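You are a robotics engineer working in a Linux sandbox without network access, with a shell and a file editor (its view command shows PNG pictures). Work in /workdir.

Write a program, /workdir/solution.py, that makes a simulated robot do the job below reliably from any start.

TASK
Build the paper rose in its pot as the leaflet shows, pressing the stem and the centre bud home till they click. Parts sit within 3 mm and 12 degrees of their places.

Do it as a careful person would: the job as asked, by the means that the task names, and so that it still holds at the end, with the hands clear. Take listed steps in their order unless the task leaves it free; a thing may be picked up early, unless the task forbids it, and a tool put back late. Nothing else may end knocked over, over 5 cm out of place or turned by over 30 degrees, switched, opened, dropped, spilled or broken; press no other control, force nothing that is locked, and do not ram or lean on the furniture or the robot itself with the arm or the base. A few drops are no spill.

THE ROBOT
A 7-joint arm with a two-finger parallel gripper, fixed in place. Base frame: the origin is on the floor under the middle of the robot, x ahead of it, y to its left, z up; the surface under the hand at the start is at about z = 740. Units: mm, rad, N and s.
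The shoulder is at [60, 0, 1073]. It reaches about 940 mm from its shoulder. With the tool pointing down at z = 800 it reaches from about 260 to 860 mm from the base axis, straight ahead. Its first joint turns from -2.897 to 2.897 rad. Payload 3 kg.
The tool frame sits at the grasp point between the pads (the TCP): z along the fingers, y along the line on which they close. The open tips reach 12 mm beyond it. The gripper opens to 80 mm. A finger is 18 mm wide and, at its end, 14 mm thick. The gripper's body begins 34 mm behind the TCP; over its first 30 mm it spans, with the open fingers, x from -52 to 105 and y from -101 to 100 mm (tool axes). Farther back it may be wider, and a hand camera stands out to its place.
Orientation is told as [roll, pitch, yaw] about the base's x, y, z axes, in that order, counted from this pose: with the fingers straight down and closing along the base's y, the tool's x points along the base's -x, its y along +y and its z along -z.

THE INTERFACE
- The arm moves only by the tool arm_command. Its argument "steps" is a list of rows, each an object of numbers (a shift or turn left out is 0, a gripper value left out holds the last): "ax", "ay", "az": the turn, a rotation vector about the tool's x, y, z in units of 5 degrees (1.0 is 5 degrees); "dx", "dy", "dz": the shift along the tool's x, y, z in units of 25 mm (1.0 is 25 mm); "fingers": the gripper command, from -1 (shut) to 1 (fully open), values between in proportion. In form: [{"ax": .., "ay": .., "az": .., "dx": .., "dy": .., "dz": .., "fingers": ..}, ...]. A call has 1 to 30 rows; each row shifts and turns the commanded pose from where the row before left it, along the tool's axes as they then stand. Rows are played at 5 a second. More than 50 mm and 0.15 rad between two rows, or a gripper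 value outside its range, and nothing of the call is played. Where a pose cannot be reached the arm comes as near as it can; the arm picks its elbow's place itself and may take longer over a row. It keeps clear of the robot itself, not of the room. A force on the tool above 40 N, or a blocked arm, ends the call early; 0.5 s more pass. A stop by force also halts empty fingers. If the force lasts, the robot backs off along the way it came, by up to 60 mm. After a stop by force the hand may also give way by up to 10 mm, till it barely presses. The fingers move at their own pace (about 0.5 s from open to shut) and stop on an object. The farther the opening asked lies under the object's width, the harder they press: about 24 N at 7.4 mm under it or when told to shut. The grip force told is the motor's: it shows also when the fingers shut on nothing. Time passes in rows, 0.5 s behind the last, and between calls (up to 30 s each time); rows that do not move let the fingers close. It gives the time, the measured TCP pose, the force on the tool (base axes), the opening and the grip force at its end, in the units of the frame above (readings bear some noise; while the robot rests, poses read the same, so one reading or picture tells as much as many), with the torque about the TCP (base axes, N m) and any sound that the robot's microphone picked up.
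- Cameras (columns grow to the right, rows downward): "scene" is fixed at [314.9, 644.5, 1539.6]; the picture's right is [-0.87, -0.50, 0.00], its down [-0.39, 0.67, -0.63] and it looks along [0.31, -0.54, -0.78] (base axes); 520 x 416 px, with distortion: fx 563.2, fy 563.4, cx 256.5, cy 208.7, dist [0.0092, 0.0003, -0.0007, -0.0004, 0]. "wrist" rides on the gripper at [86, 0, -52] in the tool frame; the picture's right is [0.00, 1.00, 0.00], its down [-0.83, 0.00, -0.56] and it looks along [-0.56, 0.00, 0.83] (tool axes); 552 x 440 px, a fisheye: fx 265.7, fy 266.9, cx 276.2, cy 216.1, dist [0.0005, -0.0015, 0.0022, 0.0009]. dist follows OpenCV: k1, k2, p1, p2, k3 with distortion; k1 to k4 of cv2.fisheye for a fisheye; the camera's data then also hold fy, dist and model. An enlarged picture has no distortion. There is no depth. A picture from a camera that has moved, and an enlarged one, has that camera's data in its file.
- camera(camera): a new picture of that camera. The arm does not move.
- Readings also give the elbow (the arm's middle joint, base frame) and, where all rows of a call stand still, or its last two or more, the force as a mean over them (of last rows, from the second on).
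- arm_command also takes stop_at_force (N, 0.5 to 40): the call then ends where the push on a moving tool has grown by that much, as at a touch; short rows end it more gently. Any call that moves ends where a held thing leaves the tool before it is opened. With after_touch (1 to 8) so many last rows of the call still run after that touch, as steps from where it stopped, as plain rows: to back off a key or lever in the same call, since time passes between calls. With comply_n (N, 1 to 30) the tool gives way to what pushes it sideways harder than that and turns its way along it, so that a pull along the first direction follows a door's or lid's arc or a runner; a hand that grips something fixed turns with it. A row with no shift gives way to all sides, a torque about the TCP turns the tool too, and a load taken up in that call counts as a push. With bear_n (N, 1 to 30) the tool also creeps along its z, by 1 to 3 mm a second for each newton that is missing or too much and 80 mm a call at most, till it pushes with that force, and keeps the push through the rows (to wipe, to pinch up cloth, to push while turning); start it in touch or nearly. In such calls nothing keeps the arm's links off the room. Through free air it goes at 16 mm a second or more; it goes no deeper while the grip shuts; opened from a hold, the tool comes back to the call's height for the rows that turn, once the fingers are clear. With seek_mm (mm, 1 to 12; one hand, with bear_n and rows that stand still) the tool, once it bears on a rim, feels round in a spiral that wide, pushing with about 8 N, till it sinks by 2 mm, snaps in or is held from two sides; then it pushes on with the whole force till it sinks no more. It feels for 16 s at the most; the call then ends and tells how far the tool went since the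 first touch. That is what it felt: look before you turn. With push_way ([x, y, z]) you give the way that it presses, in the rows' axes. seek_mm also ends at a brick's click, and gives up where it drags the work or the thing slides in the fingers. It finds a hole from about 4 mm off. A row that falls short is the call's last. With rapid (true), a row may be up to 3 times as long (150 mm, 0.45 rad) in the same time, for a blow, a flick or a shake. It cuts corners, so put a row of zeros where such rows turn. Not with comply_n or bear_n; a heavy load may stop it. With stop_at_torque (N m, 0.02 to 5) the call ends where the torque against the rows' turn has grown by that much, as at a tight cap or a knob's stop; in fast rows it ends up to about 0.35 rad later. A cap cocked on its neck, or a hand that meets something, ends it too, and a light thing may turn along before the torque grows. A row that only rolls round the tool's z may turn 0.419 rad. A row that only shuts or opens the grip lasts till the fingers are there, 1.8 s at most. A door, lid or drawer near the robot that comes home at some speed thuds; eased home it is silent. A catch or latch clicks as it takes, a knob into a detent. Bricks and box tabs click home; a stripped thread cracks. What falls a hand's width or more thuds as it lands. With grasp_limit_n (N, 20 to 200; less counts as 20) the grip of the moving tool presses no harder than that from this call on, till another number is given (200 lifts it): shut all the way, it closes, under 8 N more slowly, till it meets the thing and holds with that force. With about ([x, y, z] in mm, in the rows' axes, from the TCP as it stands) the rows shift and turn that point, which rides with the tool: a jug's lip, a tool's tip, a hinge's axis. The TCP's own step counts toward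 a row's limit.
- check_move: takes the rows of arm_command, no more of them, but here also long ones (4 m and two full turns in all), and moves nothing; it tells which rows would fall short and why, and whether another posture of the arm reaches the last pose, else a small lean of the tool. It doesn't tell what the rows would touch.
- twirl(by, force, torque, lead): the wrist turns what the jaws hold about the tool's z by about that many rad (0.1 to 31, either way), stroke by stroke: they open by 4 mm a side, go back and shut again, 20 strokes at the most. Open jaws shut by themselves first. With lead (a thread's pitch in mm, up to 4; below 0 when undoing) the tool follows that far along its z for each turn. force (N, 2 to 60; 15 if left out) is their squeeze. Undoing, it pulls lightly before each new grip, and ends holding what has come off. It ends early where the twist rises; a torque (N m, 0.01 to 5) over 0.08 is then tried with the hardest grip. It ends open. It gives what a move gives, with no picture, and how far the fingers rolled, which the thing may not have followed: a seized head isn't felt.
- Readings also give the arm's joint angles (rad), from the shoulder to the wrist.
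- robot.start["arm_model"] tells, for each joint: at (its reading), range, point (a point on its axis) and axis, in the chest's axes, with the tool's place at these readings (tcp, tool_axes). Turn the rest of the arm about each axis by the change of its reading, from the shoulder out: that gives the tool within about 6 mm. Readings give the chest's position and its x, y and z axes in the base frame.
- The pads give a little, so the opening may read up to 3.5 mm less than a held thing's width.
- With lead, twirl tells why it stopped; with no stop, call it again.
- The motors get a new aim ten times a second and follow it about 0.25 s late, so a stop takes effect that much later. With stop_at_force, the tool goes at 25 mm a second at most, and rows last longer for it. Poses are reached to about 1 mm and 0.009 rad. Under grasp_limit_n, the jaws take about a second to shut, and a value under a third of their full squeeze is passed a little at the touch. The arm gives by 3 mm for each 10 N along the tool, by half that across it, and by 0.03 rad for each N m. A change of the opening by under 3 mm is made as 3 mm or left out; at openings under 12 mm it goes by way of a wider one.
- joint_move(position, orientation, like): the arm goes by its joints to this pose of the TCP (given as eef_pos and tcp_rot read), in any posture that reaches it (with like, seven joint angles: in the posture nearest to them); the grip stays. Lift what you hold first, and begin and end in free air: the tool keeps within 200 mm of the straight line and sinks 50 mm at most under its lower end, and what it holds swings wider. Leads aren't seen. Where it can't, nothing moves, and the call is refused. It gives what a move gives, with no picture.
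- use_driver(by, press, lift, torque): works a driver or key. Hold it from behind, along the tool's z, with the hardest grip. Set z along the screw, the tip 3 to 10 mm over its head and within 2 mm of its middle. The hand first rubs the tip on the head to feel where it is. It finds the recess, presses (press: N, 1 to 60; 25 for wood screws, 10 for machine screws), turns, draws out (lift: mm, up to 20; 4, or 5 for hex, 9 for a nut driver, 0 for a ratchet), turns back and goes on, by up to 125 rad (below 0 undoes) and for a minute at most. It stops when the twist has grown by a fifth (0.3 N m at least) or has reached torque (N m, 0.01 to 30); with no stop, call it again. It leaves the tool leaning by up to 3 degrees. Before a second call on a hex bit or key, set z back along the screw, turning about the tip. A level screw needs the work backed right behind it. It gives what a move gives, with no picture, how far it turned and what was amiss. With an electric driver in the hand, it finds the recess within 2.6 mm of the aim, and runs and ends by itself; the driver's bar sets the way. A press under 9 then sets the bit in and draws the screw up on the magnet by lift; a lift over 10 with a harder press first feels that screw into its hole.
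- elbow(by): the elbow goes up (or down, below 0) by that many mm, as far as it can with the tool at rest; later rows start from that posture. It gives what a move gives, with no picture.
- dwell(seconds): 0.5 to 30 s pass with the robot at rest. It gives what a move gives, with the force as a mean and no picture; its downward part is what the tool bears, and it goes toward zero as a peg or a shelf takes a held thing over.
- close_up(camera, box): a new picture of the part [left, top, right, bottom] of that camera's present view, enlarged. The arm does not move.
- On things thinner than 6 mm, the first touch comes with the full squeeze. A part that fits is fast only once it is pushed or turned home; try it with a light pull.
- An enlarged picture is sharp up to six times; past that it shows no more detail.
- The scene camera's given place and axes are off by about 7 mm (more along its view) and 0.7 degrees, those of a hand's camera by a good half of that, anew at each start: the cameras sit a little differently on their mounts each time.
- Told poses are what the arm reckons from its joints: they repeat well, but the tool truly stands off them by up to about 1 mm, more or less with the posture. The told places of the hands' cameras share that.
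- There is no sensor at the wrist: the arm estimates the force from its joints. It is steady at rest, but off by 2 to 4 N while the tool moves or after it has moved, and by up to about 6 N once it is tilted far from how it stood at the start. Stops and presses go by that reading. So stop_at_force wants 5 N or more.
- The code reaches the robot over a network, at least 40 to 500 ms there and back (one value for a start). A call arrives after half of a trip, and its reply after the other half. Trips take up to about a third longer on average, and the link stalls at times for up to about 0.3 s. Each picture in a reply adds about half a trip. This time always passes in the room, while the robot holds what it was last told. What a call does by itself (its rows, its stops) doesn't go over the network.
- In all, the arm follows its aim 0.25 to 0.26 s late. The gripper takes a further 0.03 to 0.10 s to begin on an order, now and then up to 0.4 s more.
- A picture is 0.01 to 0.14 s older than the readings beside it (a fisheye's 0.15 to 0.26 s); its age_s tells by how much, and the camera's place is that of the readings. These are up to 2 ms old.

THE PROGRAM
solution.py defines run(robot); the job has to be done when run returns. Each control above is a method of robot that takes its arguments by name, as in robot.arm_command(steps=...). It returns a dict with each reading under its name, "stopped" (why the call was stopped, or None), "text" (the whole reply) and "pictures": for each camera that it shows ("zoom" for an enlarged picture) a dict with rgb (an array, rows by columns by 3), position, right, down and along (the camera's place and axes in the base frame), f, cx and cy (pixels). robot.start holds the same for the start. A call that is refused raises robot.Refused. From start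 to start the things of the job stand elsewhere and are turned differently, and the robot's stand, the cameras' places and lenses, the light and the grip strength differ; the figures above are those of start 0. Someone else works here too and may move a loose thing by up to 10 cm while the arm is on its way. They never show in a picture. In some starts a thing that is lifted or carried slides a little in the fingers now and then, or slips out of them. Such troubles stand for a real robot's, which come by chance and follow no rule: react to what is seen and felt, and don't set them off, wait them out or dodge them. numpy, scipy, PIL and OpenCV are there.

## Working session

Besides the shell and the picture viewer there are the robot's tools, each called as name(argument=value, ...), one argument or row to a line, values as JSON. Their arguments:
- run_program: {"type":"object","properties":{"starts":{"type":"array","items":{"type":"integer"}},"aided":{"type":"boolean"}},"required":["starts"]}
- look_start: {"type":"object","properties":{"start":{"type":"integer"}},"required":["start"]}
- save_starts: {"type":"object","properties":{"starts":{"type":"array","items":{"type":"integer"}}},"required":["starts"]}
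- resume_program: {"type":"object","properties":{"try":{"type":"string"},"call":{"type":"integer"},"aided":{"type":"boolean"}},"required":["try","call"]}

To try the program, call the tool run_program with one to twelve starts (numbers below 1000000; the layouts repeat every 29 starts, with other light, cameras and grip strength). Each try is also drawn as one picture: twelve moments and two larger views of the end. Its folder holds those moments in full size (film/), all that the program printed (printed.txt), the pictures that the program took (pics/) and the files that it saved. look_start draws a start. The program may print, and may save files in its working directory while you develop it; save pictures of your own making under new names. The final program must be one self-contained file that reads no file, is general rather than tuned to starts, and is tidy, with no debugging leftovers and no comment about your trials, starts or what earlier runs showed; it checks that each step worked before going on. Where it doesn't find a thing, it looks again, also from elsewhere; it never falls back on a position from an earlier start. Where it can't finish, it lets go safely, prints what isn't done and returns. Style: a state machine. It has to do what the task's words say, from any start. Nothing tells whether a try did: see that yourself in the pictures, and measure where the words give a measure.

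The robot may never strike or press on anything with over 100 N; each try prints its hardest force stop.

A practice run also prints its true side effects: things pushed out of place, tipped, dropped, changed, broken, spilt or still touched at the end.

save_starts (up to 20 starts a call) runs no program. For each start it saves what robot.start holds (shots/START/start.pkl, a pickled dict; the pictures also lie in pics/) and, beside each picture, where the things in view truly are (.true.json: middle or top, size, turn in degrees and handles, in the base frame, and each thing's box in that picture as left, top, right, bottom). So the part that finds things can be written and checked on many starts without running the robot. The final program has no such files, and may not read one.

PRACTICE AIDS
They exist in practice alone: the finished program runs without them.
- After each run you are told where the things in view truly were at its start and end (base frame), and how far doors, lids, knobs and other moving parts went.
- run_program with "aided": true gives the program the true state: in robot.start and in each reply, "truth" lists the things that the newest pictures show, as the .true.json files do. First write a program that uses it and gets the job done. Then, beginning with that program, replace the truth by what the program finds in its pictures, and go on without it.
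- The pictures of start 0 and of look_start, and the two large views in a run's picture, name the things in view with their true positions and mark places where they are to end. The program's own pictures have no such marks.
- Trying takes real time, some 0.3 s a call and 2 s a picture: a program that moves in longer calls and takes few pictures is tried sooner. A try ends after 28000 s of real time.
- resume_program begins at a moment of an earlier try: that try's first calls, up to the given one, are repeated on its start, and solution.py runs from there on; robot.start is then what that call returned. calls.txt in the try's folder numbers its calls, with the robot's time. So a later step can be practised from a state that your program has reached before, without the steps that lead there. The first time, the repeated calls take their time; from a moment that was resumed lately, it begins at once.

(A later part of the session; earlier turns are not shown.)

```bash
cd /workdir; cat src/m4_site.py
```

```text
# ---------------------------------------------------------------- the work site

CELL = 2.0
MAP_LOW, MAP_HIGH = np.array([-560, -520]), np.array([560, 440])
MAP_X, MAP_Y = np.meshgrid(*[np.arange(a, b + 1, CELL) for a, b in zip(MAP_LOW, MAP_HIGH)])
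ON_BOARD = (abs(MAP_X) <= BOARD_SIZE[0] / 2) & (abs(MAP_Y) <= BOARD_SIZE[1] / 2)


def greenness(rgb):
    light = np.log(rgb.astype(np.float32) + 4)
    return np.clip(light[..., 1] - np.maximum(light[..., 0], light[..., 2]), -0.06, 0.1)


def find_rectangle(green, cell, angles):
    """The board in a top view of greenness: contrast of its outline, middle (cells), angle."""
    best = (-np.inf, None, None)
    middle = (np.array(green.shape[::-1]) - 1) / 2

    def total(image, grown):
        size = tuple(int(n) | 1 for n in np.round((BOARD_SIZE + 2 * grown) / cell))
        return cv2.boxFilter(image, -1, size, normalize=False, borderType=cv2.BORDER_CONSTANT)

    for angle in angles:
        warp = cv2.getRotationMatrix2D(tuple(middle), np.degrees(angle), 1)
        image = cv2.warpAffine(green, warp, green.shape[::-1])
        contrast = (total(image, 16) - 2 * total(image, 0) + total(image, -16)) * cell ** 2
        _, peak, _, spot = cv2.minMaxLoc(contrast / (32 * BOARD_SIZE.sum()))
        if peak > best[0]:
            best = (peak, cv2.invertAffineTransform(warp) @ [*spot, 1], angle)
    return best


def board_from_afar(views, height):
    """A first pose of the board from pictures of the whole table, or None."""
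    x, y = np.meshgrid(np.arange(-200, 1400, 4.0), np.arange(-1200, 1200, 4.0))
    points = np.stack([x, y, np.full_like(x, height)], -1)
    green, count = np.zeros(x.shape, np.float32), np.zeros(x.shape, np.float32)
    for view in views:
        pixels, seen = view_of(view, points)
        green += seen * greenness(sampled(view.rgb, pixels))
        count += seen
    contrast, spot, angle = find_rectangle(green / np.maximum(count, 1), 4, rad(np.arange(0, 180, 2.5)))
    if contrast < 0.05:
        return None
    place = points[0, 0] + np.r_[4 * spot, 0]
    facing_away = (yawed(angle)[:, 1] @ place) > 0
    return pose(yawed(angle + np.pi * (not facing_away)), place)


def view_of(view, points):
    """The pixels of points, and which of them lie in the picture and clear of the hand."""
    local = view.local(points)
    pixels = view.pixels(local)
    free = np.zeros(view.size[::-1], np.uint8)
    free[3:-3, 3:-3] = 255
    for triangle in view.blockers:
        corners = view.pixels(triangle).round().astype(np.int32)
        cv2.fillConvexPoly(free, corners, 0)
        cv2.polylines(free, [corners], True, 0, 25)
    seen = (sampled(free, pixels) == 255) & (local[..., 2] > 0.52 * norm(local, axis=-1))
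    if len(view.blockers):
        seen &= local[..., 1] < 0.65 * local[..., 2]
    return pixels, seen


def colours(rgb, tint):
    """Redness and blueness against the board's own colour, and brightness, all as logarithms."""
    rgb = rgb.astype(np.float32) + 4
    light = np.log(rgb)
    return light[..., 0] - light[..., 1] - tint[0], light[..., 2] - light[..., 1] - tint[1], np.log(rgb.mean(-1))


def colour_mask(colour, red, blue):
    if colour == "green":
        return (red < -0.17) & (blue < -0.48)
    if colour == "white":
        return (red > -0.04) & (red < 0.2) & (blue < -0.06) & (blue > -0.28)
    if colour == "cream":
        return (red > 0) & (red < 0.5) & (blue < -0.28)
    return (red > (0.25 if colour == "pink" else 0.55)) & (blue > -0.25)


@dataclass
class Blob:
    """A patch of one colour in a top view that may be a part."""
    colour: str
    place: np.ndarray
    size: np.ndarray
    heading: float
    hue: tuple
    doubt: float
    steepness: float

    def frame(self, part, board):
        """A rough pose of the part if this is it: upright, but for a stem, which cannot stand."""
        rotation = board[:3, :3] @ yawed(self.heading) @ turn([0, rad(90) * (part is STEM), 0])
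        return pose(rotation, self.place - rotation @ part.shape.middle)

    def mismatch(self, part):
        red, blue = self.hue
        if self.colour != (part.colour if part.colour in ("green", "white", "cream") else "pink"):
            return 100.0
        hue = {"pink": max(red - 0.65, 0) / 0.1, "magenta": max(0.27 * red + 0.08 - blue, 0.8 - red, 0) / 0.1,
               "red": max(blue - 0.25 * red, 0.8 - red, 0) / 0.1}.get(part.colour, 0)
        sizes = [part.size] + [(20, 18)] * (part is BUD)
        size = min(norm(np.log(self.size / size) / [0.14, 0.2]) for size in sizes)
        return min(np.hypot(size, hue) + self.doubt, 100.0)


def patches(mask, are_round):
    """Each patch of a mask, a little grown, with a box round it. Round things that touch are told apart."""
    labels, _ = ndimage.label(ndimage.binary_dilation(mask, iterations=1 if are_round else 2))
    for index, box in enumerate(ndimage.find_objects(labels), 1):
        box = tuple(slice(max(side.start - 5, 0), side.stop + 5) for side in box)
        patch = labels[box] == index
        depth = ndimage.gaussian_filter(ndimage.distance_transform_edt(ndimage.binary_fill_holes(patch)), 0.7)
        middles = np.argwhere((depth == ndimage.maximum_filter(depth, 15)) & (depth > 4))
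        if are_round and len(middles) > 1 and np.ptp(middles, axis=0).max() > 8:
            for middle in middles:
                yield box, norm(np.indices(patch.shape).T - middle, axis=-1).T < depth[tuple(middle)] + 1.5
        else:
            yield box, patch


class TopView:
    """A wide picture, redrawn over the map at the height of the board's top."""

    def __init__(self, view, board):
        self.view = view
        self.points = carried(board, np.stack([MAP_X, MAP_Y, 0 * MAP_X], -1))
        pixels, self.seen = view_of(view, self.points)
        self.rgb = sampled(view.rgb, pixels)
        rays = view.camera[:3, 3] - self.points
        self.steepness = self.seen * rays[..., 2] / norm(rays, axis=-1)

    def tint(self):
        red, blue, _ = colours(self.rgb[self.seen & ON_BOARD], (0, 0))
        return np.median(red), np.median(blue)

    def read_colours(self, tint):
        """Marks what is bare mat or bare board."""
        self.red, self.blue, light = colours(self.rgb, tint)
        grain = 3 * np.exp(-light)
        mat = np.hypot(self.red + 0.26, self.blue + 0.2) < 0.11 + grain
        level = np.clip(40 * (light - 0.5 * mat), 0, 255).astype(np.uint8)
        self.bright = level - cv2.medianBlur(level, 61).astype(float) > 40 * 0.3
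        grey = np.hypot(self.red, self.blue) < 0.13 + grain
        board = grey & ON_BOARD & ~(self.bright & (self.blue < -0.05))
        edge = ndimage.binary_dilation(ON_BOARD, iterations=3) & ~ndimage.binary_erosion(ON_BOARD, iterations=3)
        mixed = edge & (self.red < 0.1) & (abs(self.blue - 0.77 * self.red) < 0.11)
        self.bare = mat | board | mixed

    def blobs(self):
        for colour in ("green", "white", "cream", "pink"):
            mask = colour_mask(colour, self.red, self.blue) & (self.steepness > 0.55)
            if colour == "white":
                mask = ndimage.binary_closing(mask & ~self.bare, iterations=2)
            if colour != "green":
                mask = ndimage.binary_opening(mask, iterations=2)
            for box, grown in patches(mask, colour != "green"):
                own = grown & mask[box]
                if not 25 < own.sum() < 2000:
                    continue
                ring = ndimage.binary_dilation(grown, iterations=4) & ~ndimage.binary_dilation(grown, iterations=1)
                doubt = 6 * (~self.bare[box][ring]).mean() + 6 * (~self.seen[box][ring]).mean()
                cells = np.c_[MAP_X[box][own], MAP_Y[box][own]]
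                axes = np.linalg.eigh(np.cov(cells.T))[1][:, ::-1]
                steepness = self.steepness[box][own].mean()
                place = self.points[box][own].mean(0)
                ray = self.view.camera[:3, 3] - place
                place = place + ray / ray[2] * (12 - BOARD_THICKNESS * (not ON_BOARD[box][own].any()))
                yield Blob(colour, place, np.ptp(cells @ axes, axis=0) + 1, bearing(axes[:, 0]),
                           (np.median(self.red[box][own]), np.median(self.blue[box][own])), doubt, steepness)


def leaflet_edge(covered):
    """The ends of the leaflet's foot: the longest straight front of what stands behind the board, or None."""
    behind = ndimage.binary_opening(covered & (MAP_Y > BOARD_SIZE[1] / 2 + 4), np.ones((15, 3)))
    x, y = MAP_X[0], np.where(behind.any(0), MAP_Y[behind.argmax(0), 0], np.nan)
    best = []
    for i in range(0, len(x) - 100, 5):
        slope = (y[i + 100] - y[i]) / (x[i + 100] - x[i])
        on_line = abs(y[i] + slope * (x - x[i]) - y) < 4
        runs, _ = ndimage.label(ndimage.binary_closing(on_line, iterations=12) | on_line)
        chosen = np.flatnonzero(on_line & (runs == runs[i]))
        best = max(best, chosen, key=len)
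    if len(best) * CELL < 280:
        return None
    ends = x[best[[0, -1]]]
    return np.c_[ends, np.polyval(np.polyfit(x[best], y[best], 1), ends)]


class Site:
    """The board's pose and a map of heights over it, for keeping the hand clear of things."""

    def __init__(self, board):
        self.board, self.loose, self.placed = board, {}, {}
        self.set_board(board)
        self.leaflet = np.array([[-280.0, 150], [280, 150]])
        self.clutter = np.zeros_like(MAP_X)
        self.covered = np.zeros_like(ON_BOARD)
        self.tint = np.zeros(2)

    def set_board(self, board):
        self.placed = {part: board @ inv(self.board) @ frame for part, frame in self.placed.items()}
        self.board = board
        self.pot = pose(board[:3, :3], place_of(board, POT_ON_BOARD))

    def trace_board(self, views):
        """Improves the board's pose from wide pictures taken over it."""
        tops = [TopView(view, self.board) for view in views]
        weights = [top.steepness ** 8 for top in tops]
        green = sum(greenness(top.rgb) * weight for top, weight in zip(tops, weights)) / (sum(weights) + 1e-9)
        contrast, spot, angle = find_rectangle(green.astype(np.float32), CELL, rad(np.arange(-5, 5.1, 0.5)))
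        if contrast < 0.05:
            raise Setback("the board is not where it seemed to be")
        self.set_board(self.board @ pose(yawed(angle), np.r_[MAP_LOW + CELL * spot, 0]))

    def survey(self, views):
        """Maps the leaflet and other clutter from wide pictures; returns the blobs that may be parts."""
        tops = [TopView(view, self.board) for view in views]
        self.tint = np.array(max(tops, key=lambda top: top.steepness[ON_BOARD].sum()).tint())
        for top in tops:
            top.read_colours(self.tint)
        steep = np.array([top.steepness > 0.55 for top in tops])
        self.covered = steep.any(0) & ~(steep & [top.bare for top in tops]).any(0)
        edge = leaflet_edge(self.covered)
        if edge is not None:
            self.leaflet = edge
        blobs = []
        printed = self.leaflet_heights() > 30
        found = [blob for top in tops for blob in top.blobs()
                 if not (printed[self.cells(self.on_board(blob.place))] or self.is_rose(blob, top.view))]
        for blob in sorted(found, key=lambda blob: blob.doubt - 8 * blob.steepness):
            if all(norm((blob.place - other.place)[:2]) > 22 or blob.colour != other.colour for other in blobs):
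                blobs.append(blob)
        return blobs

    def is_rose(self, blob, view):
        """Whether the line of sight to the blob passes through the pot or what stands in it."""
        ray = view.camera[:3, 3] - blob.place
        top = 90 if self.placed else 0
        heights = self.pot[2, 3] + np.linspace(-POT_HEIGHT + 10, top, 12) - blob.place[2]
        offsets = norm((blob.place + np.outer(heights / ray[2], ray) - self.pot[:3, 3])[:, :2], axis=1)
        return (offsets < np.where(heights < POT_HEIGHT, 44, 5 + 26 * (len(self.placed) > 3))).any()

    def map_clutter(self):
        """Gives heights to all that the survey saw, but for the parts and fixtures that have their own."""
        covered = self.covered & (self.distances(self.pot[:3, 3]) > 62 + 25 * bool(self.placed))
        covered &= ~ndimage.binary_dilation(np.isfinite(self.leaflet_heights()), iterations=3)
        for part, frame in self.loose.items():
            covered &= self.distances(place_of(frame, part.shape.middle)) > min(part.size[0], 88) / 2 + 7
        covered = ndimage.binary_opening(covered, np.ones((2, 2)))
        depth = ndimage.distance_transform_edt(covered) * CELL
        self.clutter = np.where(covered, np.clip(1.5 * depth + 4, 11, 85), 0)

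    def on_board(self, point):
        return place_of(inv(self.board), point)

    def distances(self, point):
        x, y, _ = self.on_board(point)
        return np.hypot(MAP_X - x, MAP_Y - y)

    def leaflet_heights(self):
        start, end = self.leaflet
        x, y = (end - start) / norm(end - start)
        along = (MAP_X - start[0]) * x + (MAP_Y - start[1]) * y
        behind = (MAP_Y - start[1]) * x - (MAP_X - start[0]) * y
        inside = (along > -8) & (along < norm(end - start) + 8) & (behind > -4) & (behind < 210)
        return np.where(inside, np.minimum(1.9 * behind - BOARD_THICKNESS, 265), -np.inf)

    def heights(self, without=()):
        """Heights over the board's top of all that stands there, but for some parts."""
        heights = np.where(ON_BOARD, 0.0, -BOARD_THICKNESS) + self.clutter
        heights = np.maximum(heights, self.leaflet_heights())
        heights[self.distances(place_of(self.board, HOLDER_ON_BOARD)) < 13] = 21
        for peg in PEGS_ON_BOARD:
            heights[self.distances(place_of(self.board, peg)) < 3.5] = 8
        for radius, top in ((50, 12), (47, POT_HEIGHT)):
            heights[self.distances(self.pot[:3, 3]) < radius] = top
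        for part, frame in {**self.loose, **self.placed}.items():
            if part not in without:
                points = carried(inv(self.board) @ frame, part.shape.points)
                np.maximum.at(heights, self.cells(points), points[:, 2])
        return heights.astype(np.float32)

    def levels(self, point, radius):
        """The lowest and the highest bare surface within that radius of the point."""
        on_board = ON_BOARD[self.distances(point) < radius]
        return self.board[2, 3] - BOARD_THICKNESS * np.array([not on_board.all(), not on_board.any()])

    def rested(self, part, frame):
        """The pose of a part, raised if it seems to sink a little into the table or the board."""
        points = carried(inv(self.board) @ frame, part.shape.corners)
        on_board = (abs(points[:, :2]) < BOARD_SIZE / 2 - 3).all(1)
        sunk = -(points[:, 2] + BOARD_THICKNESS * ~on_board).min()
        return shifted(frame, sunk * UP) if 0 < sunk < 3 else frame

    def stem(self):
        return self.placed[STEM] if self.placed else self.loose[STEM]

    def mouth(self):
        """Where the next part begins to go on: the stem's tip, or the hole in the pot."""
        if self.placed:
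            return place_of(self.placed[STEM], STEM_LENGTH * UP)
        return self.pot[:3, 3] - 3 * UP

    def is_on_stem(self, frame):
        return norm((frame[:3, 3] - self.mouth())[:2]) < 5

    def home(self, part):
        return pose(self.pot[:3, :3] @ yawed(part.phase), np.r_[self.mouth()[:2], self.pot[2, 3] + part.seat])

    def before_last(self):
        """The site as it will be when all parts but the last are in place."""
        site = copy(self)
        site.placed = {part: self.home(part) for part in PARTS[:-1]}
        site.loose = {}
        return site

    def rose(self, without=()):
        """The mesh of the pot and of what is in place on it."""
        meshes = [part.shape.mesh_at(frame) for part, frame in self.placed.items() if part not in without]
        return joined(meshes + [POT.mesh_at(self.pot)] * (POT not in without))

    def rose_points(self):
        return np.concatenate([carried(self.pot, POT.corners)]
                              + [carried(frame, part.shape.points[:900]) for part, frame in self.placed.items()])

    @staticmethod
    def cells(points):
        index = np.clip((points[..., :2] - MAP_LOW) / CELL + 0.5, 0, (MAP_HIGH - MAP_LOW) / CELL).astype(np.intp)
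        return index[..., 1], index[..., 0]


class Room:
    """Free space at one moment, at a tight and at a wide berth."""

    def __init__(self, site, without=()):
        self.site = site
        self.bare = site.heights(without)
        self.tight, self.wide = [cv2.dilate(self.bare, cv2.getStructuringElement(cv2.MORPH_ELLIPSE, (n, n)))
                                 for n in (3, 13)]

    def gap(self, frames, points, heights):
        """For each frame, the least height of the points that it carries over the map."""
        frames = (inv(self.site.board) @ frames).astype(np.float32)
        gaps = []
        for first in range(0, len(frames), 200):
            local = carried(frames[first:first + 200], points)
            gaps.append((local[..., 2] - heights[self.site.cells(local)]).min(1))
        return np.concatenate(gaps) if gaps else np.zeros(0)


BODY_POINTS = np.r_[surface_points(HAND_BOXES[:4], 7), surface_points(HAND_BOXES[4:], 17)]
BODY_EDGES = np.concatenate([np.linspace((x, low[1], high[2]), (x, high[1], high[2]), (high[1] - low[1]) // 17 + 1)
                             for low, high in HAND_BOXES[:4] for x in (low[0], high[0])])


def hand_points(*openings):
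    return np.concatenate([BODY_POINTS] + [surface_points(finger_boxes(opening), 3.7) for opening in openings])
```

```bash
cd /workdir; cat src/m2_shapes.py src/m3_fit.py
```

```text
# ---------------------------------------------------------------- shapes

BORE = 3.35     # the radius of the hole by which a part goes on the stem


def sheet(points, closed=False):
    """Corners and triangles of a grid of points, closed into a tube if asked."""
    rows, columns = points.shape[:2]
    i, j = np.meshgrid(np.arange(rows - 1), np.arange(columns - (not closed)), indexing="ij")
    k = (j + 1) % columns
    quads = np.stack([i * columns + j, i * columns + k, (i + 1) * columns + k, (i + 1) * columns + j], -1)
    quads = quads.reshape(-1, 4)
    return points.reshape(-1, 3), np.r_[quads[:, [0, 1, 2]], quads[:, [0, 2, 3]]]


def joined(meshes):
    starts = np.cumsum([0] + [len(corners) for corners, _ in meshes])
    return (np.concatenate([corners for corners, _ in meshes]),
            np.concatenate([triangles + start for (_, triangles), start in zip(meshes, starts)]))


def lathe(profile, count=20):
    angle = np.arange(count) * 2 * np.pi / count
    r, z = np.array(profile, float).T[..., None]
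    return sheet(np.stack([r * np.cos(angle), r * np.sin(angle), z + 0 * angle], -1), closed=True)


def around(mesh, count):
    return [(mesh[0] @ yawed(k * 2 * np.pi / count).T, mesh[1]) for k in range(count)]


def box_mesh(low, high):
    corners = np.array(list(product(*zip(low, high))), float)
    quads = np.array([[0, 1, 3, 2], [4, 6, 7, 5], [0, 4, 5, 1], [2, 3, 7, 6], [0, 2, 6, 4], [1, 5, 7, 3]])
    return corners, np.r_[quads[:, [0, 1, 2]], quads[:, [0, 2, 3]]]


def leaf(inner, outer, low, high, arch, width, bulge, count):
    along, across = np.linspace(0, 1, count)[:, None], np.array([-1.0, 0.0, 1.0])
    x = inner + (outer - inner) * along + 0 * across
    y = width * np.sin(np.pi * (0.02 + 0.975 * along) ** bulge) * across
    return sheet(np.stack([x, y, low + (high - low) * along + 4 * arch * along * (1 - along) + 0 * across], -1))


def cup(rim, disc, round2, round4, skew, flat, flare, span, belly, waist, foot, top):
    """Five overlapping petals round a disc with a hole."""
    u, v = np.linspace(-1, 1, 9), np.array([0, 0.2, 0.45, 0.75, 1])[:, None]
    z = foot + (top - round2 * u ** 2 - round4 * u ** 4 - foot) * v
    h = (z - foot) / (top - foot)
    r = disc + (rim - disc) * h * (1 + (1 - h) * (belly + waist * (1 - 2 * h)))
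    r = r + v ** 0.5 * (skew * u + flat * u ** 2) + v ** 4 * flare * u ** 2
    petal = sheet(np.stack([r * np.cos(u * span), r * np.sin(u * span), z], -1))
    return around(petal, 5) + [lathe([(BORE, 0), (disc, 0), (disc, 2.5), (BORE, 2.5), (BORE, 0)])]


def tube(profile):
    """A turned part with a hole for the stem."""
    return lathe([(BORE, 0)] + profile + [(BORE, profile[-1][1]), (BORE, 0)])


def finger_boxes(opening):
    """The fingers in the tool frame, each as the box of its tip and that of its wider root."""
    boxes = []
    for side in (-1, 1):
        for half, near, far, back, front in ((9, 0, 14.5, -7, 12), (10.5, 4, 27, -36, -7)):
            left, right = sorted(side * (opening / 2 + y) for y in (near, far))
            boxes.append(((-half, left, back), (half, right, front)))
    return boxes


HAND_BOXES = [((-32, -102, -100), (32, 102, -35)),      # body
              ((-52, -17, -90), (-32, 17, -43)),        # connector
              ((32, -15, -100), (105, 15, -56)),        # camera boom
              ((72, -17, -56), (90, 17, -44)),          # lens
              ((-50, -50, -270), (50, 50, -100))]       # wrist


def surface_points(boxes, spacing):
    points = []
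    for low, high in boxes:
        grid = np.stack(np.meshgrid(*[np.linspace(a, b, int(np.ceil((b - a) / spacing)) + 1)
                                      for a, b in zip(low, high)]), -1).reshape(-1, 3)
        points.append(grid[((grid == low) | (grid == high)).any(1)])
    return np.concatenate(points)


class Shape:
    """A mesh with its edges. Only those between the `matched` heights are looked for in pictures."""

    def __init__(self, meshes, matched=(-np.inf, np.inf)):
        self.corners, self.triangles = joined(meshes)
        faces = {}
        for face, (a, b, c) in enumerate(self.triangles.tolist()):
            for edge in ((a, b), (b, c), (c, a)):
                faces.setdefault(tuple(sorted(edge)), []).append(face)
        self.edges = np.array(list(faces))
        self.sides = np.array([(pair[0], pair[-1]) for pair in faces.values()])
        heights = self.corners[self.edges, 2]
        self.clean = ((heights >= matched[0]) & (heights <= matched[1])).all(1)
        a, b, c = self.corners[self.triangles].transpose(1, 0, 2)
        self.normals = np.cross(b - a, c - a)
        areas = norm(self.normals, axis=1) + 1e-12
        self.normals /= areas[:, None]
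        self.creased = (self.normals[self.sides[:, 0]] * self.normals[self.sides[:, 1]]).sum(1) < 0.75
        self.middle = np.array([0, 0, (self.corners[:, 2].min() + self.corners[:, 2].max()) / 2])
        self.radius = norm(self.corners - self.middle, axis=1).max()
        random = np.random.default_rng(0)
        chosen = random.choice(len(areas), 1500, p=areas / areas.sum())
        self.points = (random.dirichlet([1, 1, 1], 1500)[..., None] * self.corners[self.triangles[chosen]]).sum(1)
        self.points = np.r_[self.corners, self.points]

    def mesh_at(self, frame):
        return carried(frame, self.corners), self.triangles


@dataclass(eq=False)
class Part:
    name: str
    shape: Shape
    colour: str
    size: tuple             # length and breadth of its outline from above
    seat: float             # height of its base over the pot's rim when it is in place
    width: float            # across the place where it is gripped
    grip: tuple             # that place, with the fingers closing along y
    floor: float            # the fingers stay this far over its base
    period: float = 0       # the turn after which it looks the same; 0 if any does
    phase: float = 0        # yaw of a petal or leaf from the board's long side when it is in place
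    pinch: float = 20       # the jaws are asked to close this far under its width; less where it dents or twists
    lifts: tuple = ()       # heights on its axis, with their widths, at which it can also be lifted
    clear_fit: float = 0.8  # the quality of a fit that leaves no doubt


def layer(name, colour, size, seat, width, floor, phase, pinch, *petal):
    return Part(name + " petal layer", Shape(cup(*petal)), colour, size, seat, width, (0, 0, 21), floor, FIFTH,
                phase, pinch, ((16, width),), 0.63)


FIFTH = 2 * np.pi / 5
STEM_LENGTH, STEM_TOP, BUD_LENGTH = 98, 74, 32
STEM_MESH = lathe([(0.01, 0), (2.3, 0), (3, 1), (3, 72), (3, 97), (2.3, 98), (0.01, 98)], 16)
STEM_TIP = Shape([STEM_MESH], matched=(70, 99))
STEM = Part("stem", Shape([STEM_MESH]), "green", (100, 8), STEM_TOP - STEM_LENGTH, 6, (0, 0, 91), 70,
            lifts=((30, 6), (50, 6), (70, 6)))
SPRIG = Part("leaf sprig", Shape(around(leaf(4.86, 44, 8.2, 24.4, 0.8, 12, 0.83, 9), 2)
                                 + [tube([(6.5, 0), (6.5, 29.8)])]),
             "green", (88, 25), 0, 13, (0, 0, 27), 10, np.pi, lifts=((4, 13),))
CALYX = Part("calyx", Shape(around(leaf(9, 21.26, 18.64, 12.95, 0.26, 4, 0.85, 7), 5)
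                            + [tube([(6.56, 0), (7, 7.63), (10.46, 16.72), (10.46, 19.7)])]),
             "green", (39, 35), 30, 41, (6.2, 0, 13), 2, FIFTH, pinch=7, lifts=((3, 14),))
LAYERS = [
    layer("white", "white", (62, 59), 50, 61, 9, 0, 7.4,
          30.81, 15.04, 4.44, 2.87, 0.29, 0.46, 0.84, 0.71, 1.03, 0.5, -0.59, 22.87),
    layer("cream", "cream", (55, 51), 53, 52, 10, FIFTH / 2, 6.4,
          26.55, 12.89, 3.59, 4.75, 0.33, 0.42, 0.88, 0.72, 0.99, 0.48, -0.55, 22.76),
    layer("pale pink", "pink", (47, 43), 56, 44, 11, 0, 6.4,
          22.46, 10.83, 4.79, 2.45, 0.34, 0.07, 1.49, 0.7, 0.98, 0.84, 0.36, 22.98),
    layer("deep pink", "magenta", (40, 36), 59, 35.5, 12.5, FIFTH / 2, 6,
          18.22, 8.73, 3.87, 4.57, 0.21, 0.23, 1.63, 0.73, 0.92, 1.12, 0.59, 22.77),
    layer("red", "red", (31, 27), 62, 27.5, 14, 0, 6.5,
          13.94, 6.67, 2.83, 5.75, 0.32, 0.14, 1.58, 0.75, 0.74, 1.08, 1.18, 22.88)]
BUD_PROFILE = [(BORE, 9), (BORE, 0), (5.6, 0), (7.5, 4.95), (8.3, 11.1), (7.7, 18.5), (6, 18.6), (8, 21), (7.3, 25.5),
               (4.5, 30.5), (0.01, 30.5)]
BUD = Part("centre bud", Shape([lathe(BUD_PROFILE)], matched=(0, 18.55)), "red", (31, 18), 65, 17, (0, 0, 25), 16,
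           lifts=((7, 17), (15, 17)))
PARTS = [STEM, SPRIG, CALYX] + LAYERS + [BUD]

POT = Shape([lathe([(37, -40), (43, -6.4), (45.9, -6.4), (45.9, 0.6), (42.2, 0.6), (42, -1.1), (5.5, -1.1), (3.3, -3.4),
                    (3.3, -20)], 40)])
TABLE_TOP, BOARD_SIZE, BOARD_THICKNESS, POT_HEIGHT = 740, np.array([600, 260]), 9, 50
POT_ON_BOARD, HOLDER_ON_BOARD = np.array([0, 40, POT_HEIGHT]), np.array([-105, 70, 0])
PEGS_ON_BOARD = [(-205, 58, 0), (125, 58, 0), (225, 58, 0), (-215, -50, 0), (-115, -50, 0), (30, -70, 0),
                 (125, -50, 0), (225, -50, 0)]


# ---------------------------------------------------------------- fitting shapes to enlarged pictures

CONTRASTS = np.array([[1 / 3, 1 / 3, 1 / 3], [1.3, -1.3, 0], [-0.65, -0.65, 1.3]], np.float32).T


def depths(view, pixels, triangles):
    """The depth of the first of the triangles (camera frame) at each pixel; huge where there is none."""
    rays = np.c_[(pixels - view.centre) / view.focus, np.ones(len(pixels))]
    duals = np.cross(np.roll(triangles, -1, 1), np.roll(triangles, -2, 1))
    duals /= (duals[:, 0] * triangles[:, 0]).sum(1)[:, None, None] + 1e-9
    a, b, c = rays @ duals.transpose(1, 2, 0)
    return 1 / np.where((a >= 0) & (b >= 0) & (c >= 0), a + b + c, 0).max(1, initial=1e-9)


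class Outline:
    """Points on the edges that a shape shows in a view: their places, pixels, normals and weights."""

    def __init__(self, shape, frame, view, spacing=9):
        seen_from = inv(view.camera) @ frame
        corners = carried(seen_from, shape.corners)
        facing = (shape.normals @ seen_from[:3, :3].T * corners[shape.triangles[:, 0]]).sum(1) > 0
        one, other = shape.sides.T
        chosen = np.flatnonzero(((one == other) | (facing[one] != facing[other]) | shape.creased) & shape.clean)
        ends = view.pixels(corners)[shape.edges[chosen]]
        runs = ends[:, 1] - ends[:, 0]
        marks = np.r_[0, np.cumsum(norm(runs, axis=1))]
        steps = np.linspace(0, len(chosen), int(min(marks[-1] / spacing, 900)) + 2)
        steps = np.interp(steps * marks[-1] / len(chosen), marks, np.arange(len(marks)))[1:-1]
        index = steps.astype(int)
        start, end = corners[shape.edges[chosen[index]]].transpose(1, 0, 2)
        local = start + (end - start) * (steps - index)[:, None]
        pixels, depth = view.pixels(local), local[:, 2]
        normals = runs[index] @ [[0, -1], [1, 0]] / norm(runs[index], axis=1, keepdims=True)

        far, near = -np.sort([-depths(view, pixels + side * normals, corners[shape.triangles])
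                              for side in (1.2, -1.2)], 0)
        keep = (near > depth - 1.2) | ((far > depth + 1.5) & (near > depth - 4))
        keep &= (far > depth + 3) | shape.creased[chosen[index]]
        keep &= ((pixels > 6) & (pixels < view.size - 6)).all(1) & (depth > 10)
        for side in (4, -4):
            keep &= depths(view, pixels + side * normals, view.blockers) > depth
        self.local, self.pixels, self.normals = local[keep], pixels[keep], normals[keep]
        self.weights = np.where(far[keep] > 1e8, 1, 0.36)
        self.scale = view.focus[0] / max(place_of(seen_from, shape.middle)[2], 10)

    def best_shift(self, view, reach):
        """The shift in pixels, up to `reach` mm, that lays the outline best on the picture's edges."""
        n = int(reach * self.scale / 2) + 1
        maps = np.pad(view.edge_maps, ((0, 0), (n, n), (n, n)))
        ways = np.round(bearing(self.normals) * 8 / np.pi).astype(int) % 8
        votes = np.zeros((2 * n + 1, 2 * n + 1))
        for way, (x, y) in zip(ways, np.round(self.pixels / 2).astype(int)):
            votes += maps[way, y:y + 2 * n + 1, x:x + 2 * n + 1]
        shifts = np.stack(np.meshgrid(*[np.arange(-n, n + 1)] * 2), -1).reshape(-1, 2)
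        return 2.0 * shifts[np.argmax(votes.ravel() * (1 - 0.15 * (shifts ** 2).sum(1) / n ** 2))]

    def nearest_edges(self, view, spread):
        """How far along its normal each point finds an edge (pixels), and how sure that is (0 to 1)."""
        offsets = np.arange(-2.5 * spread - 1, 2.5 * spread + 1.1, 0.5)
        lines = self.pixels[:, None] + self.normals[:, None] * offsets[:, None]
        along = self.normals[:, None] @ [[0, 1], [-1, 0]]
        profile = sum(sampled(view.smooth, lines + k * along) for k in (-3, -1.5, 0, 1.5, 3)) / 5
        slope = 2 * ndimage.gaussian_filter1d(profile, 2, axis=1, order=1)
        steep = norm(slope @ CONTRASTS, axis=2)
        contrast = norm(slope / (ndimage.gaussian_filter1d(profile, 4, axis=1) + 12) @ CONTRASTS, axis=2)
        peak = (steep[:, 1:-1] >= steep[:, :-2]) & (steep[:, 1:-1] > steep[:, 2:])
        sure = peak * (contrast / (contrast + 0.04))[:, 1:-1] ** 2
        i, k = np.arange(len(sure)), (sure * np.exp(-0.5 * (offsets[1:-1] / spread) ** 2)).argmax(1)
        a, b, c = steep[i, k], steep[i, k + 1], steep[i, k + 2]
        return offsets[k + 1] + np.clip(0.25 * (a - c) / np.minimum(a - 2 * b + c, -1e-9), -0.5, 0.5), sure[i, k]


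class Fit:
    """The pose of a shape that best explains the edges in some views.

    `doubt` tells how far the first guess may be off: three shifts of the point at height `pivot` on
    the shape's axis, then three turns, in the axes in which the cameras' poses are given. With
    `mount_doubt` the camera's place on the hand is corrected too. `quality` is the share of the
    outline that lies on edges, in the worst view.
    """

    def __init__(self, shape, guess, views, doubt, pivot=None, reach=4.0, mount_doubt=(1e-6,) * 6,
                 spreads=(None, 8, 6, 4, 3, 2, 2)):
        self.shape, self.guess, self.views = shape, guess, views
        self.pivot = place_of(guess, shape.middle if pivot is None else pivot * UP)
        self.doubt = np.r_[doubt, mount_doubt, np.full(3 * len(views), 0.25 if len(views) > 1 else 1e-6)]
        self.change = np.zeros(len(self.doubt))
        self.quality = 0.0
        for spread in spreads:
            if not self.improve(spread, reach):
                self.quality = 0.0
                break

    @property
    def frame(self):
        rotation = turn(self.change[3:6])
        return pose(rotation, self.pivot + self.change[:3] - rotation @ self.pivot) @ self.guess

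    @property
    def correction(self):
        return pose(turn(self.change[9:12]), self.change[6:9])

    def improve(self, spread, reach):
        """One round of finding edges and moving the shape to them; False if too little of it shows."""
        rows, errors, weights, shares = [], [], [], []
        for number, view in enumerate(self.views):
            own = slice(12 + 3 * number, 15 + 3 * number)
            view = view.moved_to(shifted(view.camera @ self.correction, self.change[own]))
            outline = Outline(self.shape, self.frame, view)
            if len(outline.weights) < 12:
                return False
            if spread:
                offsets, sure = outline.nearest_edges(view, spread)
            else:
                offsets, sure = outline.normals @ outline.best_shift(view, reach), 1
            local, normals = outline.local, outline.normals
            slopes = np.c_[normals, -(normals * local[:, :2]).sum(1) / local[:, 2]]
            outer = slopes @ view.camera[:3, :3].T
            levers = carried(view.camera, local) - self.pivot - self.change[:3]
            row = np.zeros((len(local), len(self.doubt)))
            row[:, :12] = np.c_[outer, np.cross(levers, outer), -slopes, -np.cross(local, slopes)]
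            row[:, own] = -outer
            rows.append(row)
            errors.append(offsets * local[:, 2] / view.focus[0])
            weights.append(outline.weights * sure)
            on_edge = np.minimum(sure / 0.3, 1) * np.exp(-0.5 * (errors[-1] / 0.35) ** 2)
            shares.append(np.average(on_edge, weights=outline.weights))
        self.quality = min(shares)
        rows, errors, weights = np.concatenate(rows), np.concatenate(errors), np.concatenate(weights) / 0.4 ** 2
        step = np.zeros(len(self.doubt))
        for _ in range(6):
            trust = weights / (1 + ((errors - rows @ step) / (0.07 * (spread or 100))) ** 2)
            normal = rows.T @ (rows * trust[:, None]) + np.diag(self.doubt ** -2)
            step = np.linalg.solve(normal, rows.T @ (trust * errors) - self.change / self.doubt ** 2)
        self.change = self.change + step
        return True


def silhouette(part, view, tint, target, shade):
    """The patch of the part's colour that an enlarged view shows at the target, or None.
    What is darker than most of it by more than `shade` (a logarithm) is left out."""
    red, blue, light = colours(cv2.GaussianBlur(view.rgb, (0, 0), 1.2 if part is SPRIG else 2), tint)
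    mask = colour_mask(part.colour, red, blue)
    local = view.local(target)
    near = np.zeros(mask.shape, np.uint8)
    scale = view.focus[0] / local[2]
    cv2.circle(near, tuple(view.pixels(local).astype(int).tolist()), int(part.shape.radius * scale), 1, -1)
    near = near.astype(bool)
    if (mask & near).any():
        mask &= light > np.percentile(light[mask & near], 75) - shade
    if part is SPRIG:
        labels, count = ndimage.label(ndimage.distance_transform_edt(~mask) < 2.5 * scale)
    else:
        thinnest = 0.5 if part is CALYX else 1.6
        core = ndimage.distance_transform_edt(mask) > thinnest * scale
        labels, count = ndimage.label(ndimage.distance_transform_edt(~core) < thinnest * scale + 1)
    areas = np.bincount(labels[near & mask], minlength=count + 1)[1:]
    if not count or areas.max() < 100 * scale ** 2:
        return None
    return ndimage.binary_fill_holes(mask & (labels == areas.argmax() + 1))


def all_rotations(period, count=300):
    """Rotations spread evenly over all that look different; the first ones stand upright."""
    index = np.arange(count)
    leans = np.arccos(1 - 2 * index / (count - 1))[:, None] * yawed(2.39996 * index)[..., 0]
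    return (turn(leans)[:, None] @ yawed(np.arange(0, max(period, 0.1) - 1e-6, rad(9)))).reshape(-1, 3, 3)


def matched_frames(part, views, masks, target):
    """Poses of the part in all rotations, each laid on the silhouettes, and its misfit in mm."""
    rotations, ways = all_rotations(part.period), yawed(np.arange(24) * np.pi / 12)[:, :2, 0]
    frames = pose(rotations, target - rotations @ part.shape.middle)
    corners = part.shape.corners[abs(norm(part.shape.corners[:, :2], axis=1) - BORE) > 0.01].astype(np.float32)
    rims = [cv2.convexHull(cv2.findNonZero(mask.astype(np.uint8)))[:, 0] for mask in masks]
    for _ in range(3):
        rows, errors, shown = [], [], []
        for view, rim in zip(views, rims):
            pixels = view.pixels(carried((inv(view.camera) @ frames).astype(np.float32), corners))
            outmost = rim[(rim @ ways.T).argmax(0)]
            scale = view.focus[0] / view.local(target)[2]
            slopes = np.c_[ways, -(ways * (outmost - view.centre) / view.focus).sum(1)]
            rows.append(slopes @ view.camera[:3, :3].T)
            errors.append(((outmost * ways).sum(1) - (ways @ flipped(pixels)).max(2)) / scale)
            shown.append((pixels, scale))
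        errors = np.concatenate(errors, 1)
        frames = shifted(frames, errors @ np.linalg.pinv(np.concatenate(rows)).T)
    misfit = abs(errors).mean(1)
    for mask, (pixels, scale) in zip(masks, shown):
        outside = sampled(ndimage.distance_transform_edt(~mask).astype(np.float32), pixels) / scale
        misfit += 3 * outside.mean(1) / len(masks)
    return frames, misfit


def difference(part, a, b):
    """The angle between poses of a part, up to its symmetry."""
    lean, yaw = lean_and_yaw(flipped(a[..., :3, :3]) @ b[..., :3, :3])
    return np.hypot(norm(lean, axis=-1), wrapped(yaw, part.period) if part.period else 0)


def roughness(frame, views, height):
    """How strong the edges are that the views show at that height of the part's axis."""
    spots = carried(frame, np.array(list(product((-2.5, 0, 2.5), repeat=3))) + height * UP)[None]
    return np.mean([sampled(view.edge_maps.max(0), view.pixels(view.local(spots)) / 2).mean() for view in views])


def pose_on_table(part, views, tint, target, levels):
    """The fit of a loose part to two views, or None. It is likely to rest between those two levels."""

    def floating(frames):
        lowest = (frames[..., 2, :3] @ part.shape.corners.T).min(-1) + frames[..., 2, 3]
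        return np.clip(np.maximum(levels[0] - lowest, lowest - levels[1]) - 1.5, 0, 5)

    def merit(fit):
        frills = roughness(fit.frame, views, 24) - roughness(fit.frame, views, 9) if part is BUD else 0
        return fit.quality - 0.02 * floating(fit.frame) + frills

    doubt, fits = [3, 3, 3, 0.2, 0.2, 0.2], []
    for yaw, level in product(np.arange(0, part.period - 0.01, rad(18)), set(levels)):
        upright = pose(yawed(yaw), np.r_[target[:2], level])
        fits.append(Fit(part.shape, upright, views, [6, 6, 1, 0.05, 0.05, 0.2], reach=12))
    for shade in (0.55, 9, 0.3) if part.colour == "white" else (9, 0.55):
        masks = [silhouette(part, view, tint, target, shade) for view in views]
        if any(mask is None for mask in masks):
            continue
        frames, misfit = matched_frames(part, views, masks, target)
        misfit += 0.1 * floating(frames)
        for _ in range(7):
            frame = frames[misfit.argmin()]
            misfit[difference(part, frame, frames) < rad(20)] = np.inf
            fits.append(Fit(part.shape, frame, views, doubt, spreads=(12, 8, 6, 4, 3, 2, 2)))
        if max(fit.quality for fit in fits) > part.clear_fit:
            break
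    return max(fits, key=merit, default=None)
```

```bash
cd /workdir; cat src/m1_arm.py
```

```text
"""Builds the paper rose in its pot, as the leaflet shows.

The program is a state machine (class Builder). It finds the board, the pot and the parts in its
pictures, fits a model of each part's shape to enlarged views, plans a grasp that is clear both
where the part lies and over the stem, measures the part in the hand, threads it on and checks its
seat. Units are mm, rad, N and s. A pose is a 4 x 4 matrix; many functions take stacks of them.
"""
from copy import copy
from dataclasses import dataclass
from functools import cached_property
from itertools import product

import cv2
import numpy as np
from numpy import radians as rad
from numpy.linalg import inv, norm
from scipy import ndimage
from scipy.optimize import linear_sum_assignment
from scipy.spatial.transform import Rotation


class Setback(Exception):
    """A step did not work; the state machine tries again another way."""


# ---------------------------------------------------------------- geometry

UP = np.array([0.0, 0.0, 1.0])
HAND_DOWN = np.diag([-1.0, 1.0, -1.0])


def turn(vector):
    vector = np.array(vector, float)
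    return Rotation.from_rotvec(vector.reshape(-1, 3)).as_matrix().reshape(vector.shape + (3,))


def turn_vector(rotation):
    flat = np.array(rotation).reshape(-1, 3, 3)
    return Rotation.from_matrix(flat).as_rotvec().reshape(rotation.shape[:-1])


def yawed(angle):
    return turn(np.multiply.outer(angle, UP))


def flipped(matrix):
    return np.swapaxes(matrix, -1, -2)


def pose(rotation=np.eye(3), place=(0, 0, 0)):
    rotation, place = np.asarray(rotation), np.asarray(place, float)
    result = np.zeros(np.broadcast_shapes(rotation.shape[:-2], place.shape[:-1]) + (4, 4))
    result[..., :3, :3], result[..., :3, 3], result[..., 3, 3] = rotation, place, 1
    return result


def shifted(frame, shift):
    return pose(place=shift) @ frame


def carried(frame, points):
    """Points given in a frame, expressed in that frame's parent."""
    return np.asarray(points, float) @ flipped(frame[..., :3, :3]) + frame[..., None, :3, 3]


def place_of(frame, point):
    return frame[..., :3, :3] @ np.asarray(point, float) + frame[..., :3, 3]


def wrapped(angle, period=2 * np.pi):
    return (angle + period / 2) % period - period / 2


def angle_between(a, b):
    return norm(turn_vector(flipped(a[..., :3, :3]) @ b[..., :3, :3]), axis=-1)


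def lean_and_yaw(rotation):
    """Splits a rotation into a yaw and the level turn vector that then leans the z axis."""
    axis = np.cross(UP, rotation[..., 2]) + [1e-12, 0, 0]
    size = norm(axis, axis=-1, keepdims=True)
    lean = axis / size * np.arctan2(size, rotation[..., 2:, 2])
    rest = flipped(turn(lean)) @ rotation
    return lean, np.arctan2(rest[..., 1, 0], rest[..., 0, 0])


def tilt_of(frame):
    return np.arccos(np.clip(frame[..., 2, 2], -1, 1))


def tool_tilt(tool):
    return np.pi - tilt_of(tool)


def bearing(point):
    return np.arctan2(point[..., 1], point[..., 0])


def tool_coordinates(tool):
    """Place, lean and yaw of the tool, the yaw counted within the range of the wrist."""
    lean, yaw = lean_and_yaw(tool[..., :3, :3] @ HAND_DOWN)
    middle = bearing(tool[..., :3, 3]) + np.pi / 4
    return np.concatenate([tool[..., :3, 3], lean, (middle + wrapped(yaw - middle))[..., None]], -1)


def between(start, end, step=36.0):
    """Tool poses from just after start to end, at most one row apart."""
    a, b = tool_coordinates(start), tool_coordinates(end)
    if angle_between(start, end) < 0.3:
        b[6] = a[6] + wrapped(b[6] - a[6])
    turning = norm(b[3:6] - a[3:6]) + abs(b[6] - a[6])
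    count = int(np.ceil(max(norm(b[:3] - a[:3]) / step, turning / 0.14, 1)))
    c = a + np.arange(1, count + 1)[:, None] / count * (b - a)
    return pose(turn(c[:, 3:6]) @ yawed(c[:, 6]) @ HAND_DOWN, c[:, :3])


# ---------------------------------------------------------------- the arm

class Arm:
    """Moves the tool through poses and keeps the latest readings."""

    def __init__(self, robot):
        self.robot = robot
        self.model = {key: np.array(value, float) for key, value in robot.start["arm_model"].items()}
        self.chest = np.array(robot.start["chest position"], float)
        self.clicked = False
        self.read(robot.start)
        self.aim = self.tool.copy()
        self.resting = True

    def read(self, reply):
        rotation = Rotation.from_euler("xyz", reply["tcp_rot"]).as_matrix() @ HAND_DOWN
        self.tool = pose(rotation, reply["eef_pos"])
        self.width, self.squeeze = reply["width"], reply["grip_force"]
        self.joints = np.array(reply["joint angles"])
        self.clicked |= "snap" in reply["text"] or "click" in reply["text"]
        self.resting = False
        return reply

    def rows(self, poses):
        steps = inv(np.concatenate([self.aim[None], poses[:-1]])) @ poses
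        turns = np.degrees(turn_vector(steps[:, :3, :3])) / 5
        turns[norm(turns, axis=1) < 1e-3] = 0
        names = ("ax", "ay", "az", "dx", "dy", "dz")
        return [dict(zip(names, row)) for row in np.c_[turns, steps[:, :3, 3] / 25].tolist()]

    def follow(self, poses, **options):
        """Plays the poses as rows; returns True if a touch ended the move."""
        for first in range(0, len(poses), 30):
            part, start = poses[first:first + 30], self.aim
            reply = self.read(self.robot.arm_command(steps=self.rows(part), **options))
            self.aim = part[-1].copy()
            stopped = str(reply["stopped"] or "")
            if stopped or "out of reach" in reply["text"]:
                straight = angle_between(start, self.aim) < 1e-3
                self.aim = pose(start[:3, :3], self.tool[:3, 3]) if straight else self.tool.copy()
                if "force" in stopped and "stop_at_force" in options:
                    return True
                raise Setback("a move ended early: " + (stopped or "out of reach"))
        return False

    def move(self, goal, step=36.0):
        self.follow(between(self.aim, goal, step))

    def feel(self, goal, force, step=1.0):
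        """Creeps straight to the goal; returns True if it met that force on the way."""
        return self.follow(between(self.aim, goal, step), stop_at_force=force)

    def swing(self, goal, posture):
        """Goes to the goal by the joints, in stages short enough to be direct, and arrives in that posture."""
        stages = np.linspace(self.joints, posture, int(abs(posture - self.joints).max() / 1.3) + 2)[1:]
        for tool, joints in zip(np.r_[self.kinematics(stages)[0][:-1], goal[None]], stages):
            angles = Rotation.from_matrix(tool[:3, :3] @ HAND_DOWN).as_euler("xyz")
            reply = self.read(self.robot.joint_move(position=tool[:3, 3].tolist(), orientation=angles.tolist(),
                                                    like=joints.tolist()))
            self.aim = tool.copy()
            if reply["stopped"]:
                raise Setback(f"a move ended early: {reply['stopped']}")

    def settle(self):
        if not self.resting:
            self.read(self.robot.dwell(seconds=0.5))
            self.resting = True

    def move_exactly(self, goal):
        """Goes to the goal, then takes out most of the error with which it landed."""
        self.move(goal, 15)
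        for _ in range(3):
            self.settle()
            error = goal[:3, 3] - self.tool[:3, 3]
            if norm(error[:2]) < 0.35:
                break
            self.move(shifted(self.aim, 0.7 * error))

    def set_opening(self, width, **options):
        row = {"fingers": float(np.clip(width / 40 - 1, -1, 1))}
        self.read(self.robot.arm_command(steps=[row], **options))

    def is_holding(self):
        return self.width > 3 and self.squeeze > 2.5

    def can_follow(self, poses):
        """Asks the robot whether every pose of a path from the present one is in reach."""
        if not len(poses):
            return True
        picks = np.unique(np.linspace(0, len(poses) - 1, 30).round().astype(int))
        try:
            return "fall short" not in self.robot.check_move(steps=self.rows(poses[picks]))["text"]
        except self.robot.Refused:
            return False

    def kinematics(self, joints):
        """Tool poses, Jacobians (turns weighted as 200 mm a rad) and joint places for rows of joint angles."""
        frame, axes, points = pose(place=np.tile(self.chest, (len(joints), 1))), [], []
        for axis, point, change in zip(self.model["axis"], self.model["point"], (joints - self.model["at"]).T):
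            axes.append(frame[:, :3, :3] @ axis)
            points.append(place_of(frame, point))
            rotation = turn(np.outer(change, axis))
            frame = frame @ pose(rotation, point - rotation @ point)
        tool = frame @ pose(self.model["tool_axes"].T, self.model["tcp"])
        axes, points = np.stack(axes, 1), np.stack(points, 1)
        return tool, flipped(np.concatenate([np.cross(axes, tool[:, None, :3, 3] - points), 200 * axes], 2)), points

    def postures(self, tools, like=None):
        """Joint angles for each pose, with the elbow up or else near those given, and how awkward they are:
        0 if easy, infinite if the pose is out of reach or the forearm too near the table."""
        low, high = self.model["range"].T + [[0.1], [-0.1]]
        low[3] = 0.68
        joints = np.tile([0, 0.3, 0, 1.6, 0, 0.5, 0] if like is None else like, (len(tools), 1))
        if like is None:
            joints[:, 0] = bearing(tools[:, :3, 3])
            joints[:, 6] = np.clip(joints[:, 0] - tool_coordinates(tools)[:, 6], low[6], high[6])
        ease = np.array([1, 1, 0.05, 1, 1, 1, 1])
        for _ in range(24):
            tool, jacobian, points = self.kinematics(joints)
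            twist = turn_vector(tools[:, :3, :3] @ flipped(tool[:, :3, :3]))
            error = np.c_[tools[:, :3, 3] - tool[:, :3, 3], 200 * twist]
            free = flipped(jacobian * ease)
            step = (free @ np.linalg.solve(jacobian @ free + 60 * np.eye(6), error[..., None]))[..., 0]
            step /= np.maximum(1, abs(step).max(1, keepdims=True) / 0.35)
            joints = np.clip(joints + step, low, high)
        room = np.minimum(joints - low, high - joints).min(1)
        forearm = points[:, 3:6, 2].min(1) - TABLE_TOP
        cost = 30 * np.maximum(0, 0.3 - room) + 15 * abs(joints[:, 2]) + 0.3 * np.maximum(0, 150 - forearm)
        return joints, np.where((norm(error, axis=1) < 1.5) & (forearm > 115), cost, np.inf)

    def strain(self, tools):
        return self.postures(tools)[1] if len(tools) else np.zeros(0)


# ---------------------------------------------------------------- the cameras

class View:
    """A picture with its camera's pose and lens."""

    def __init__(self, picture):
        u, _, vt = np.linalg.svd(np.array([picture["right"], picture["down"], picture["along"]]).T)
        self.told = pose(u @ vt, picture["position"])
        self.camera = self.told
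        self.rgb = np.asarray(picture["rgb"])
        self.size = np.array(self.rgb.shape[1::-1])
        self.focus = np.array([picture["f"], picture.get("fy", picture["f"])])
        self.centre = np.array([picture["cx"], picture["cy"]])
        self.fisheye = picture["dist"] if picture.get("model") == "fisheye" else None
        self.blockers = np.zeros((0, 3, 3))

    @cached_property
    def smooth(self):
        return cv2.GaussianBlur(self.rgb.astype(np.float32), (0, 0), 0.8)

    @cached_property
    def edge_maps(self):
        """The strength of edges in eight directions, at half the picture's size."""
        small = cv2.pyrDown(self.smooth)
        level = cv2.GaussianBlur(small, (0, 0), 2) + 12
        down, right = [slope / level @ CONTRASTS for slope in np.gradient(small, axis=(0, 1))]
        contrast = np.array([norm(right * np.cos(way) + down * np.sin(way), axis=-1)
                             for way in np.arange(8) * np.pi / 8])
        return ndimage.gaussian_filter((contrast / (contrast + 0.06)) ** 2, (0, 0.7, 0.7))

    def behind(self, mesh):
        """The same picture, with a mesh that may hide things in it."""
        view = copy(self)
        view.blockers = np.r_[self.blockers, self.local(mesh[0])[mesh[1]]]
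        return view

    def moved_to(self, camera):
        """The same picture, taken as seen from that pose."""
        view = copy(self)
        view.camera = camera
        return view

    def pixels(self, points):
        """The pixels of points that are given in the camera's own frame."""
        if self.fisheye is None:
            return self.centre + self.focus * points[..., :2] / np.maximum(points[..., 2:], 1e-3)
        side = norm(points[..., :2], axis=-1, keepdims=True) + 1e-9
        angle = np.arctan2(side, points[..., 2:])
        angle = angle * (1 + sum(k * angle ** (2 * i + 2) for i, k in enumerate(self.fisheye)))
        return self.centre + self.focus * angle * points[..., :2] / side

    def local(self, points):
        return (points - self.camera[:3, 3]) @ self.camera[:3, :3]


def sampled(image, pixels):
    pixels = pixels.astype(np.float32)
    return cv2.remap(image, pixels[..., 0], pixels[..., 1], cv2.INTER_LINEAR, borderMode=cv2.BORDER_REPLICATE)


class Eye:
    """The wrist camera."""

    def __init__(self, arm):
        self.arm = arm
        self.lens = View(arm.robot.start["pictures"]["wrist"])
        self.mounts = [inv(arm.tool) @ self.lens.told]
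        self.correction = np.eye(4)

    @property
    def mount(self):
        """The camera's pose in the tool frame, from all readings so far and the calibration."""
        mean = np.mean(self.mounts, 0)
        u, _, vt = np.linalg.svd(mean[:3, :3])
        return pose(u @ vt, mean[:3, 3]) @ self.correction

    def view(self, picture):
        view = View(picture)
        self.mounts.append(inv(self.arm.tool) @ view.told)
        view.camera = view.told @ self.correction
        corners, triangles = joined([box_mesh(*box) for box in finger_boxes(self.arm.width)])
        return view.behind((carried(self.arm.tool, corners), triangles))

    def wide(self):
        self.arm.settle()
        return self.view(self.arm.robot.camera(camera="wrist")["pictures"]["wrist"])

    def zoom(self, point, radius):
        """An enlarged picture of the ball of that radius round the point."""
        self.arm.settle()
        local = place_of(inv(self.arm.tool @ self.mount), point)
        half = max(radius / norm(local) * self.lens.focus[0], 40)
        middle = np.clip(self.lens.pixels(local), half, self.lens.size - half)
        box = np.r_[middle - half, middle + half].clip(0, np.tile(self.lens.size, 2))
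        return self.view(self.arm.robot.close_up(camera="wrist", box=box.tolist())["pictures"]["zoom"])
```

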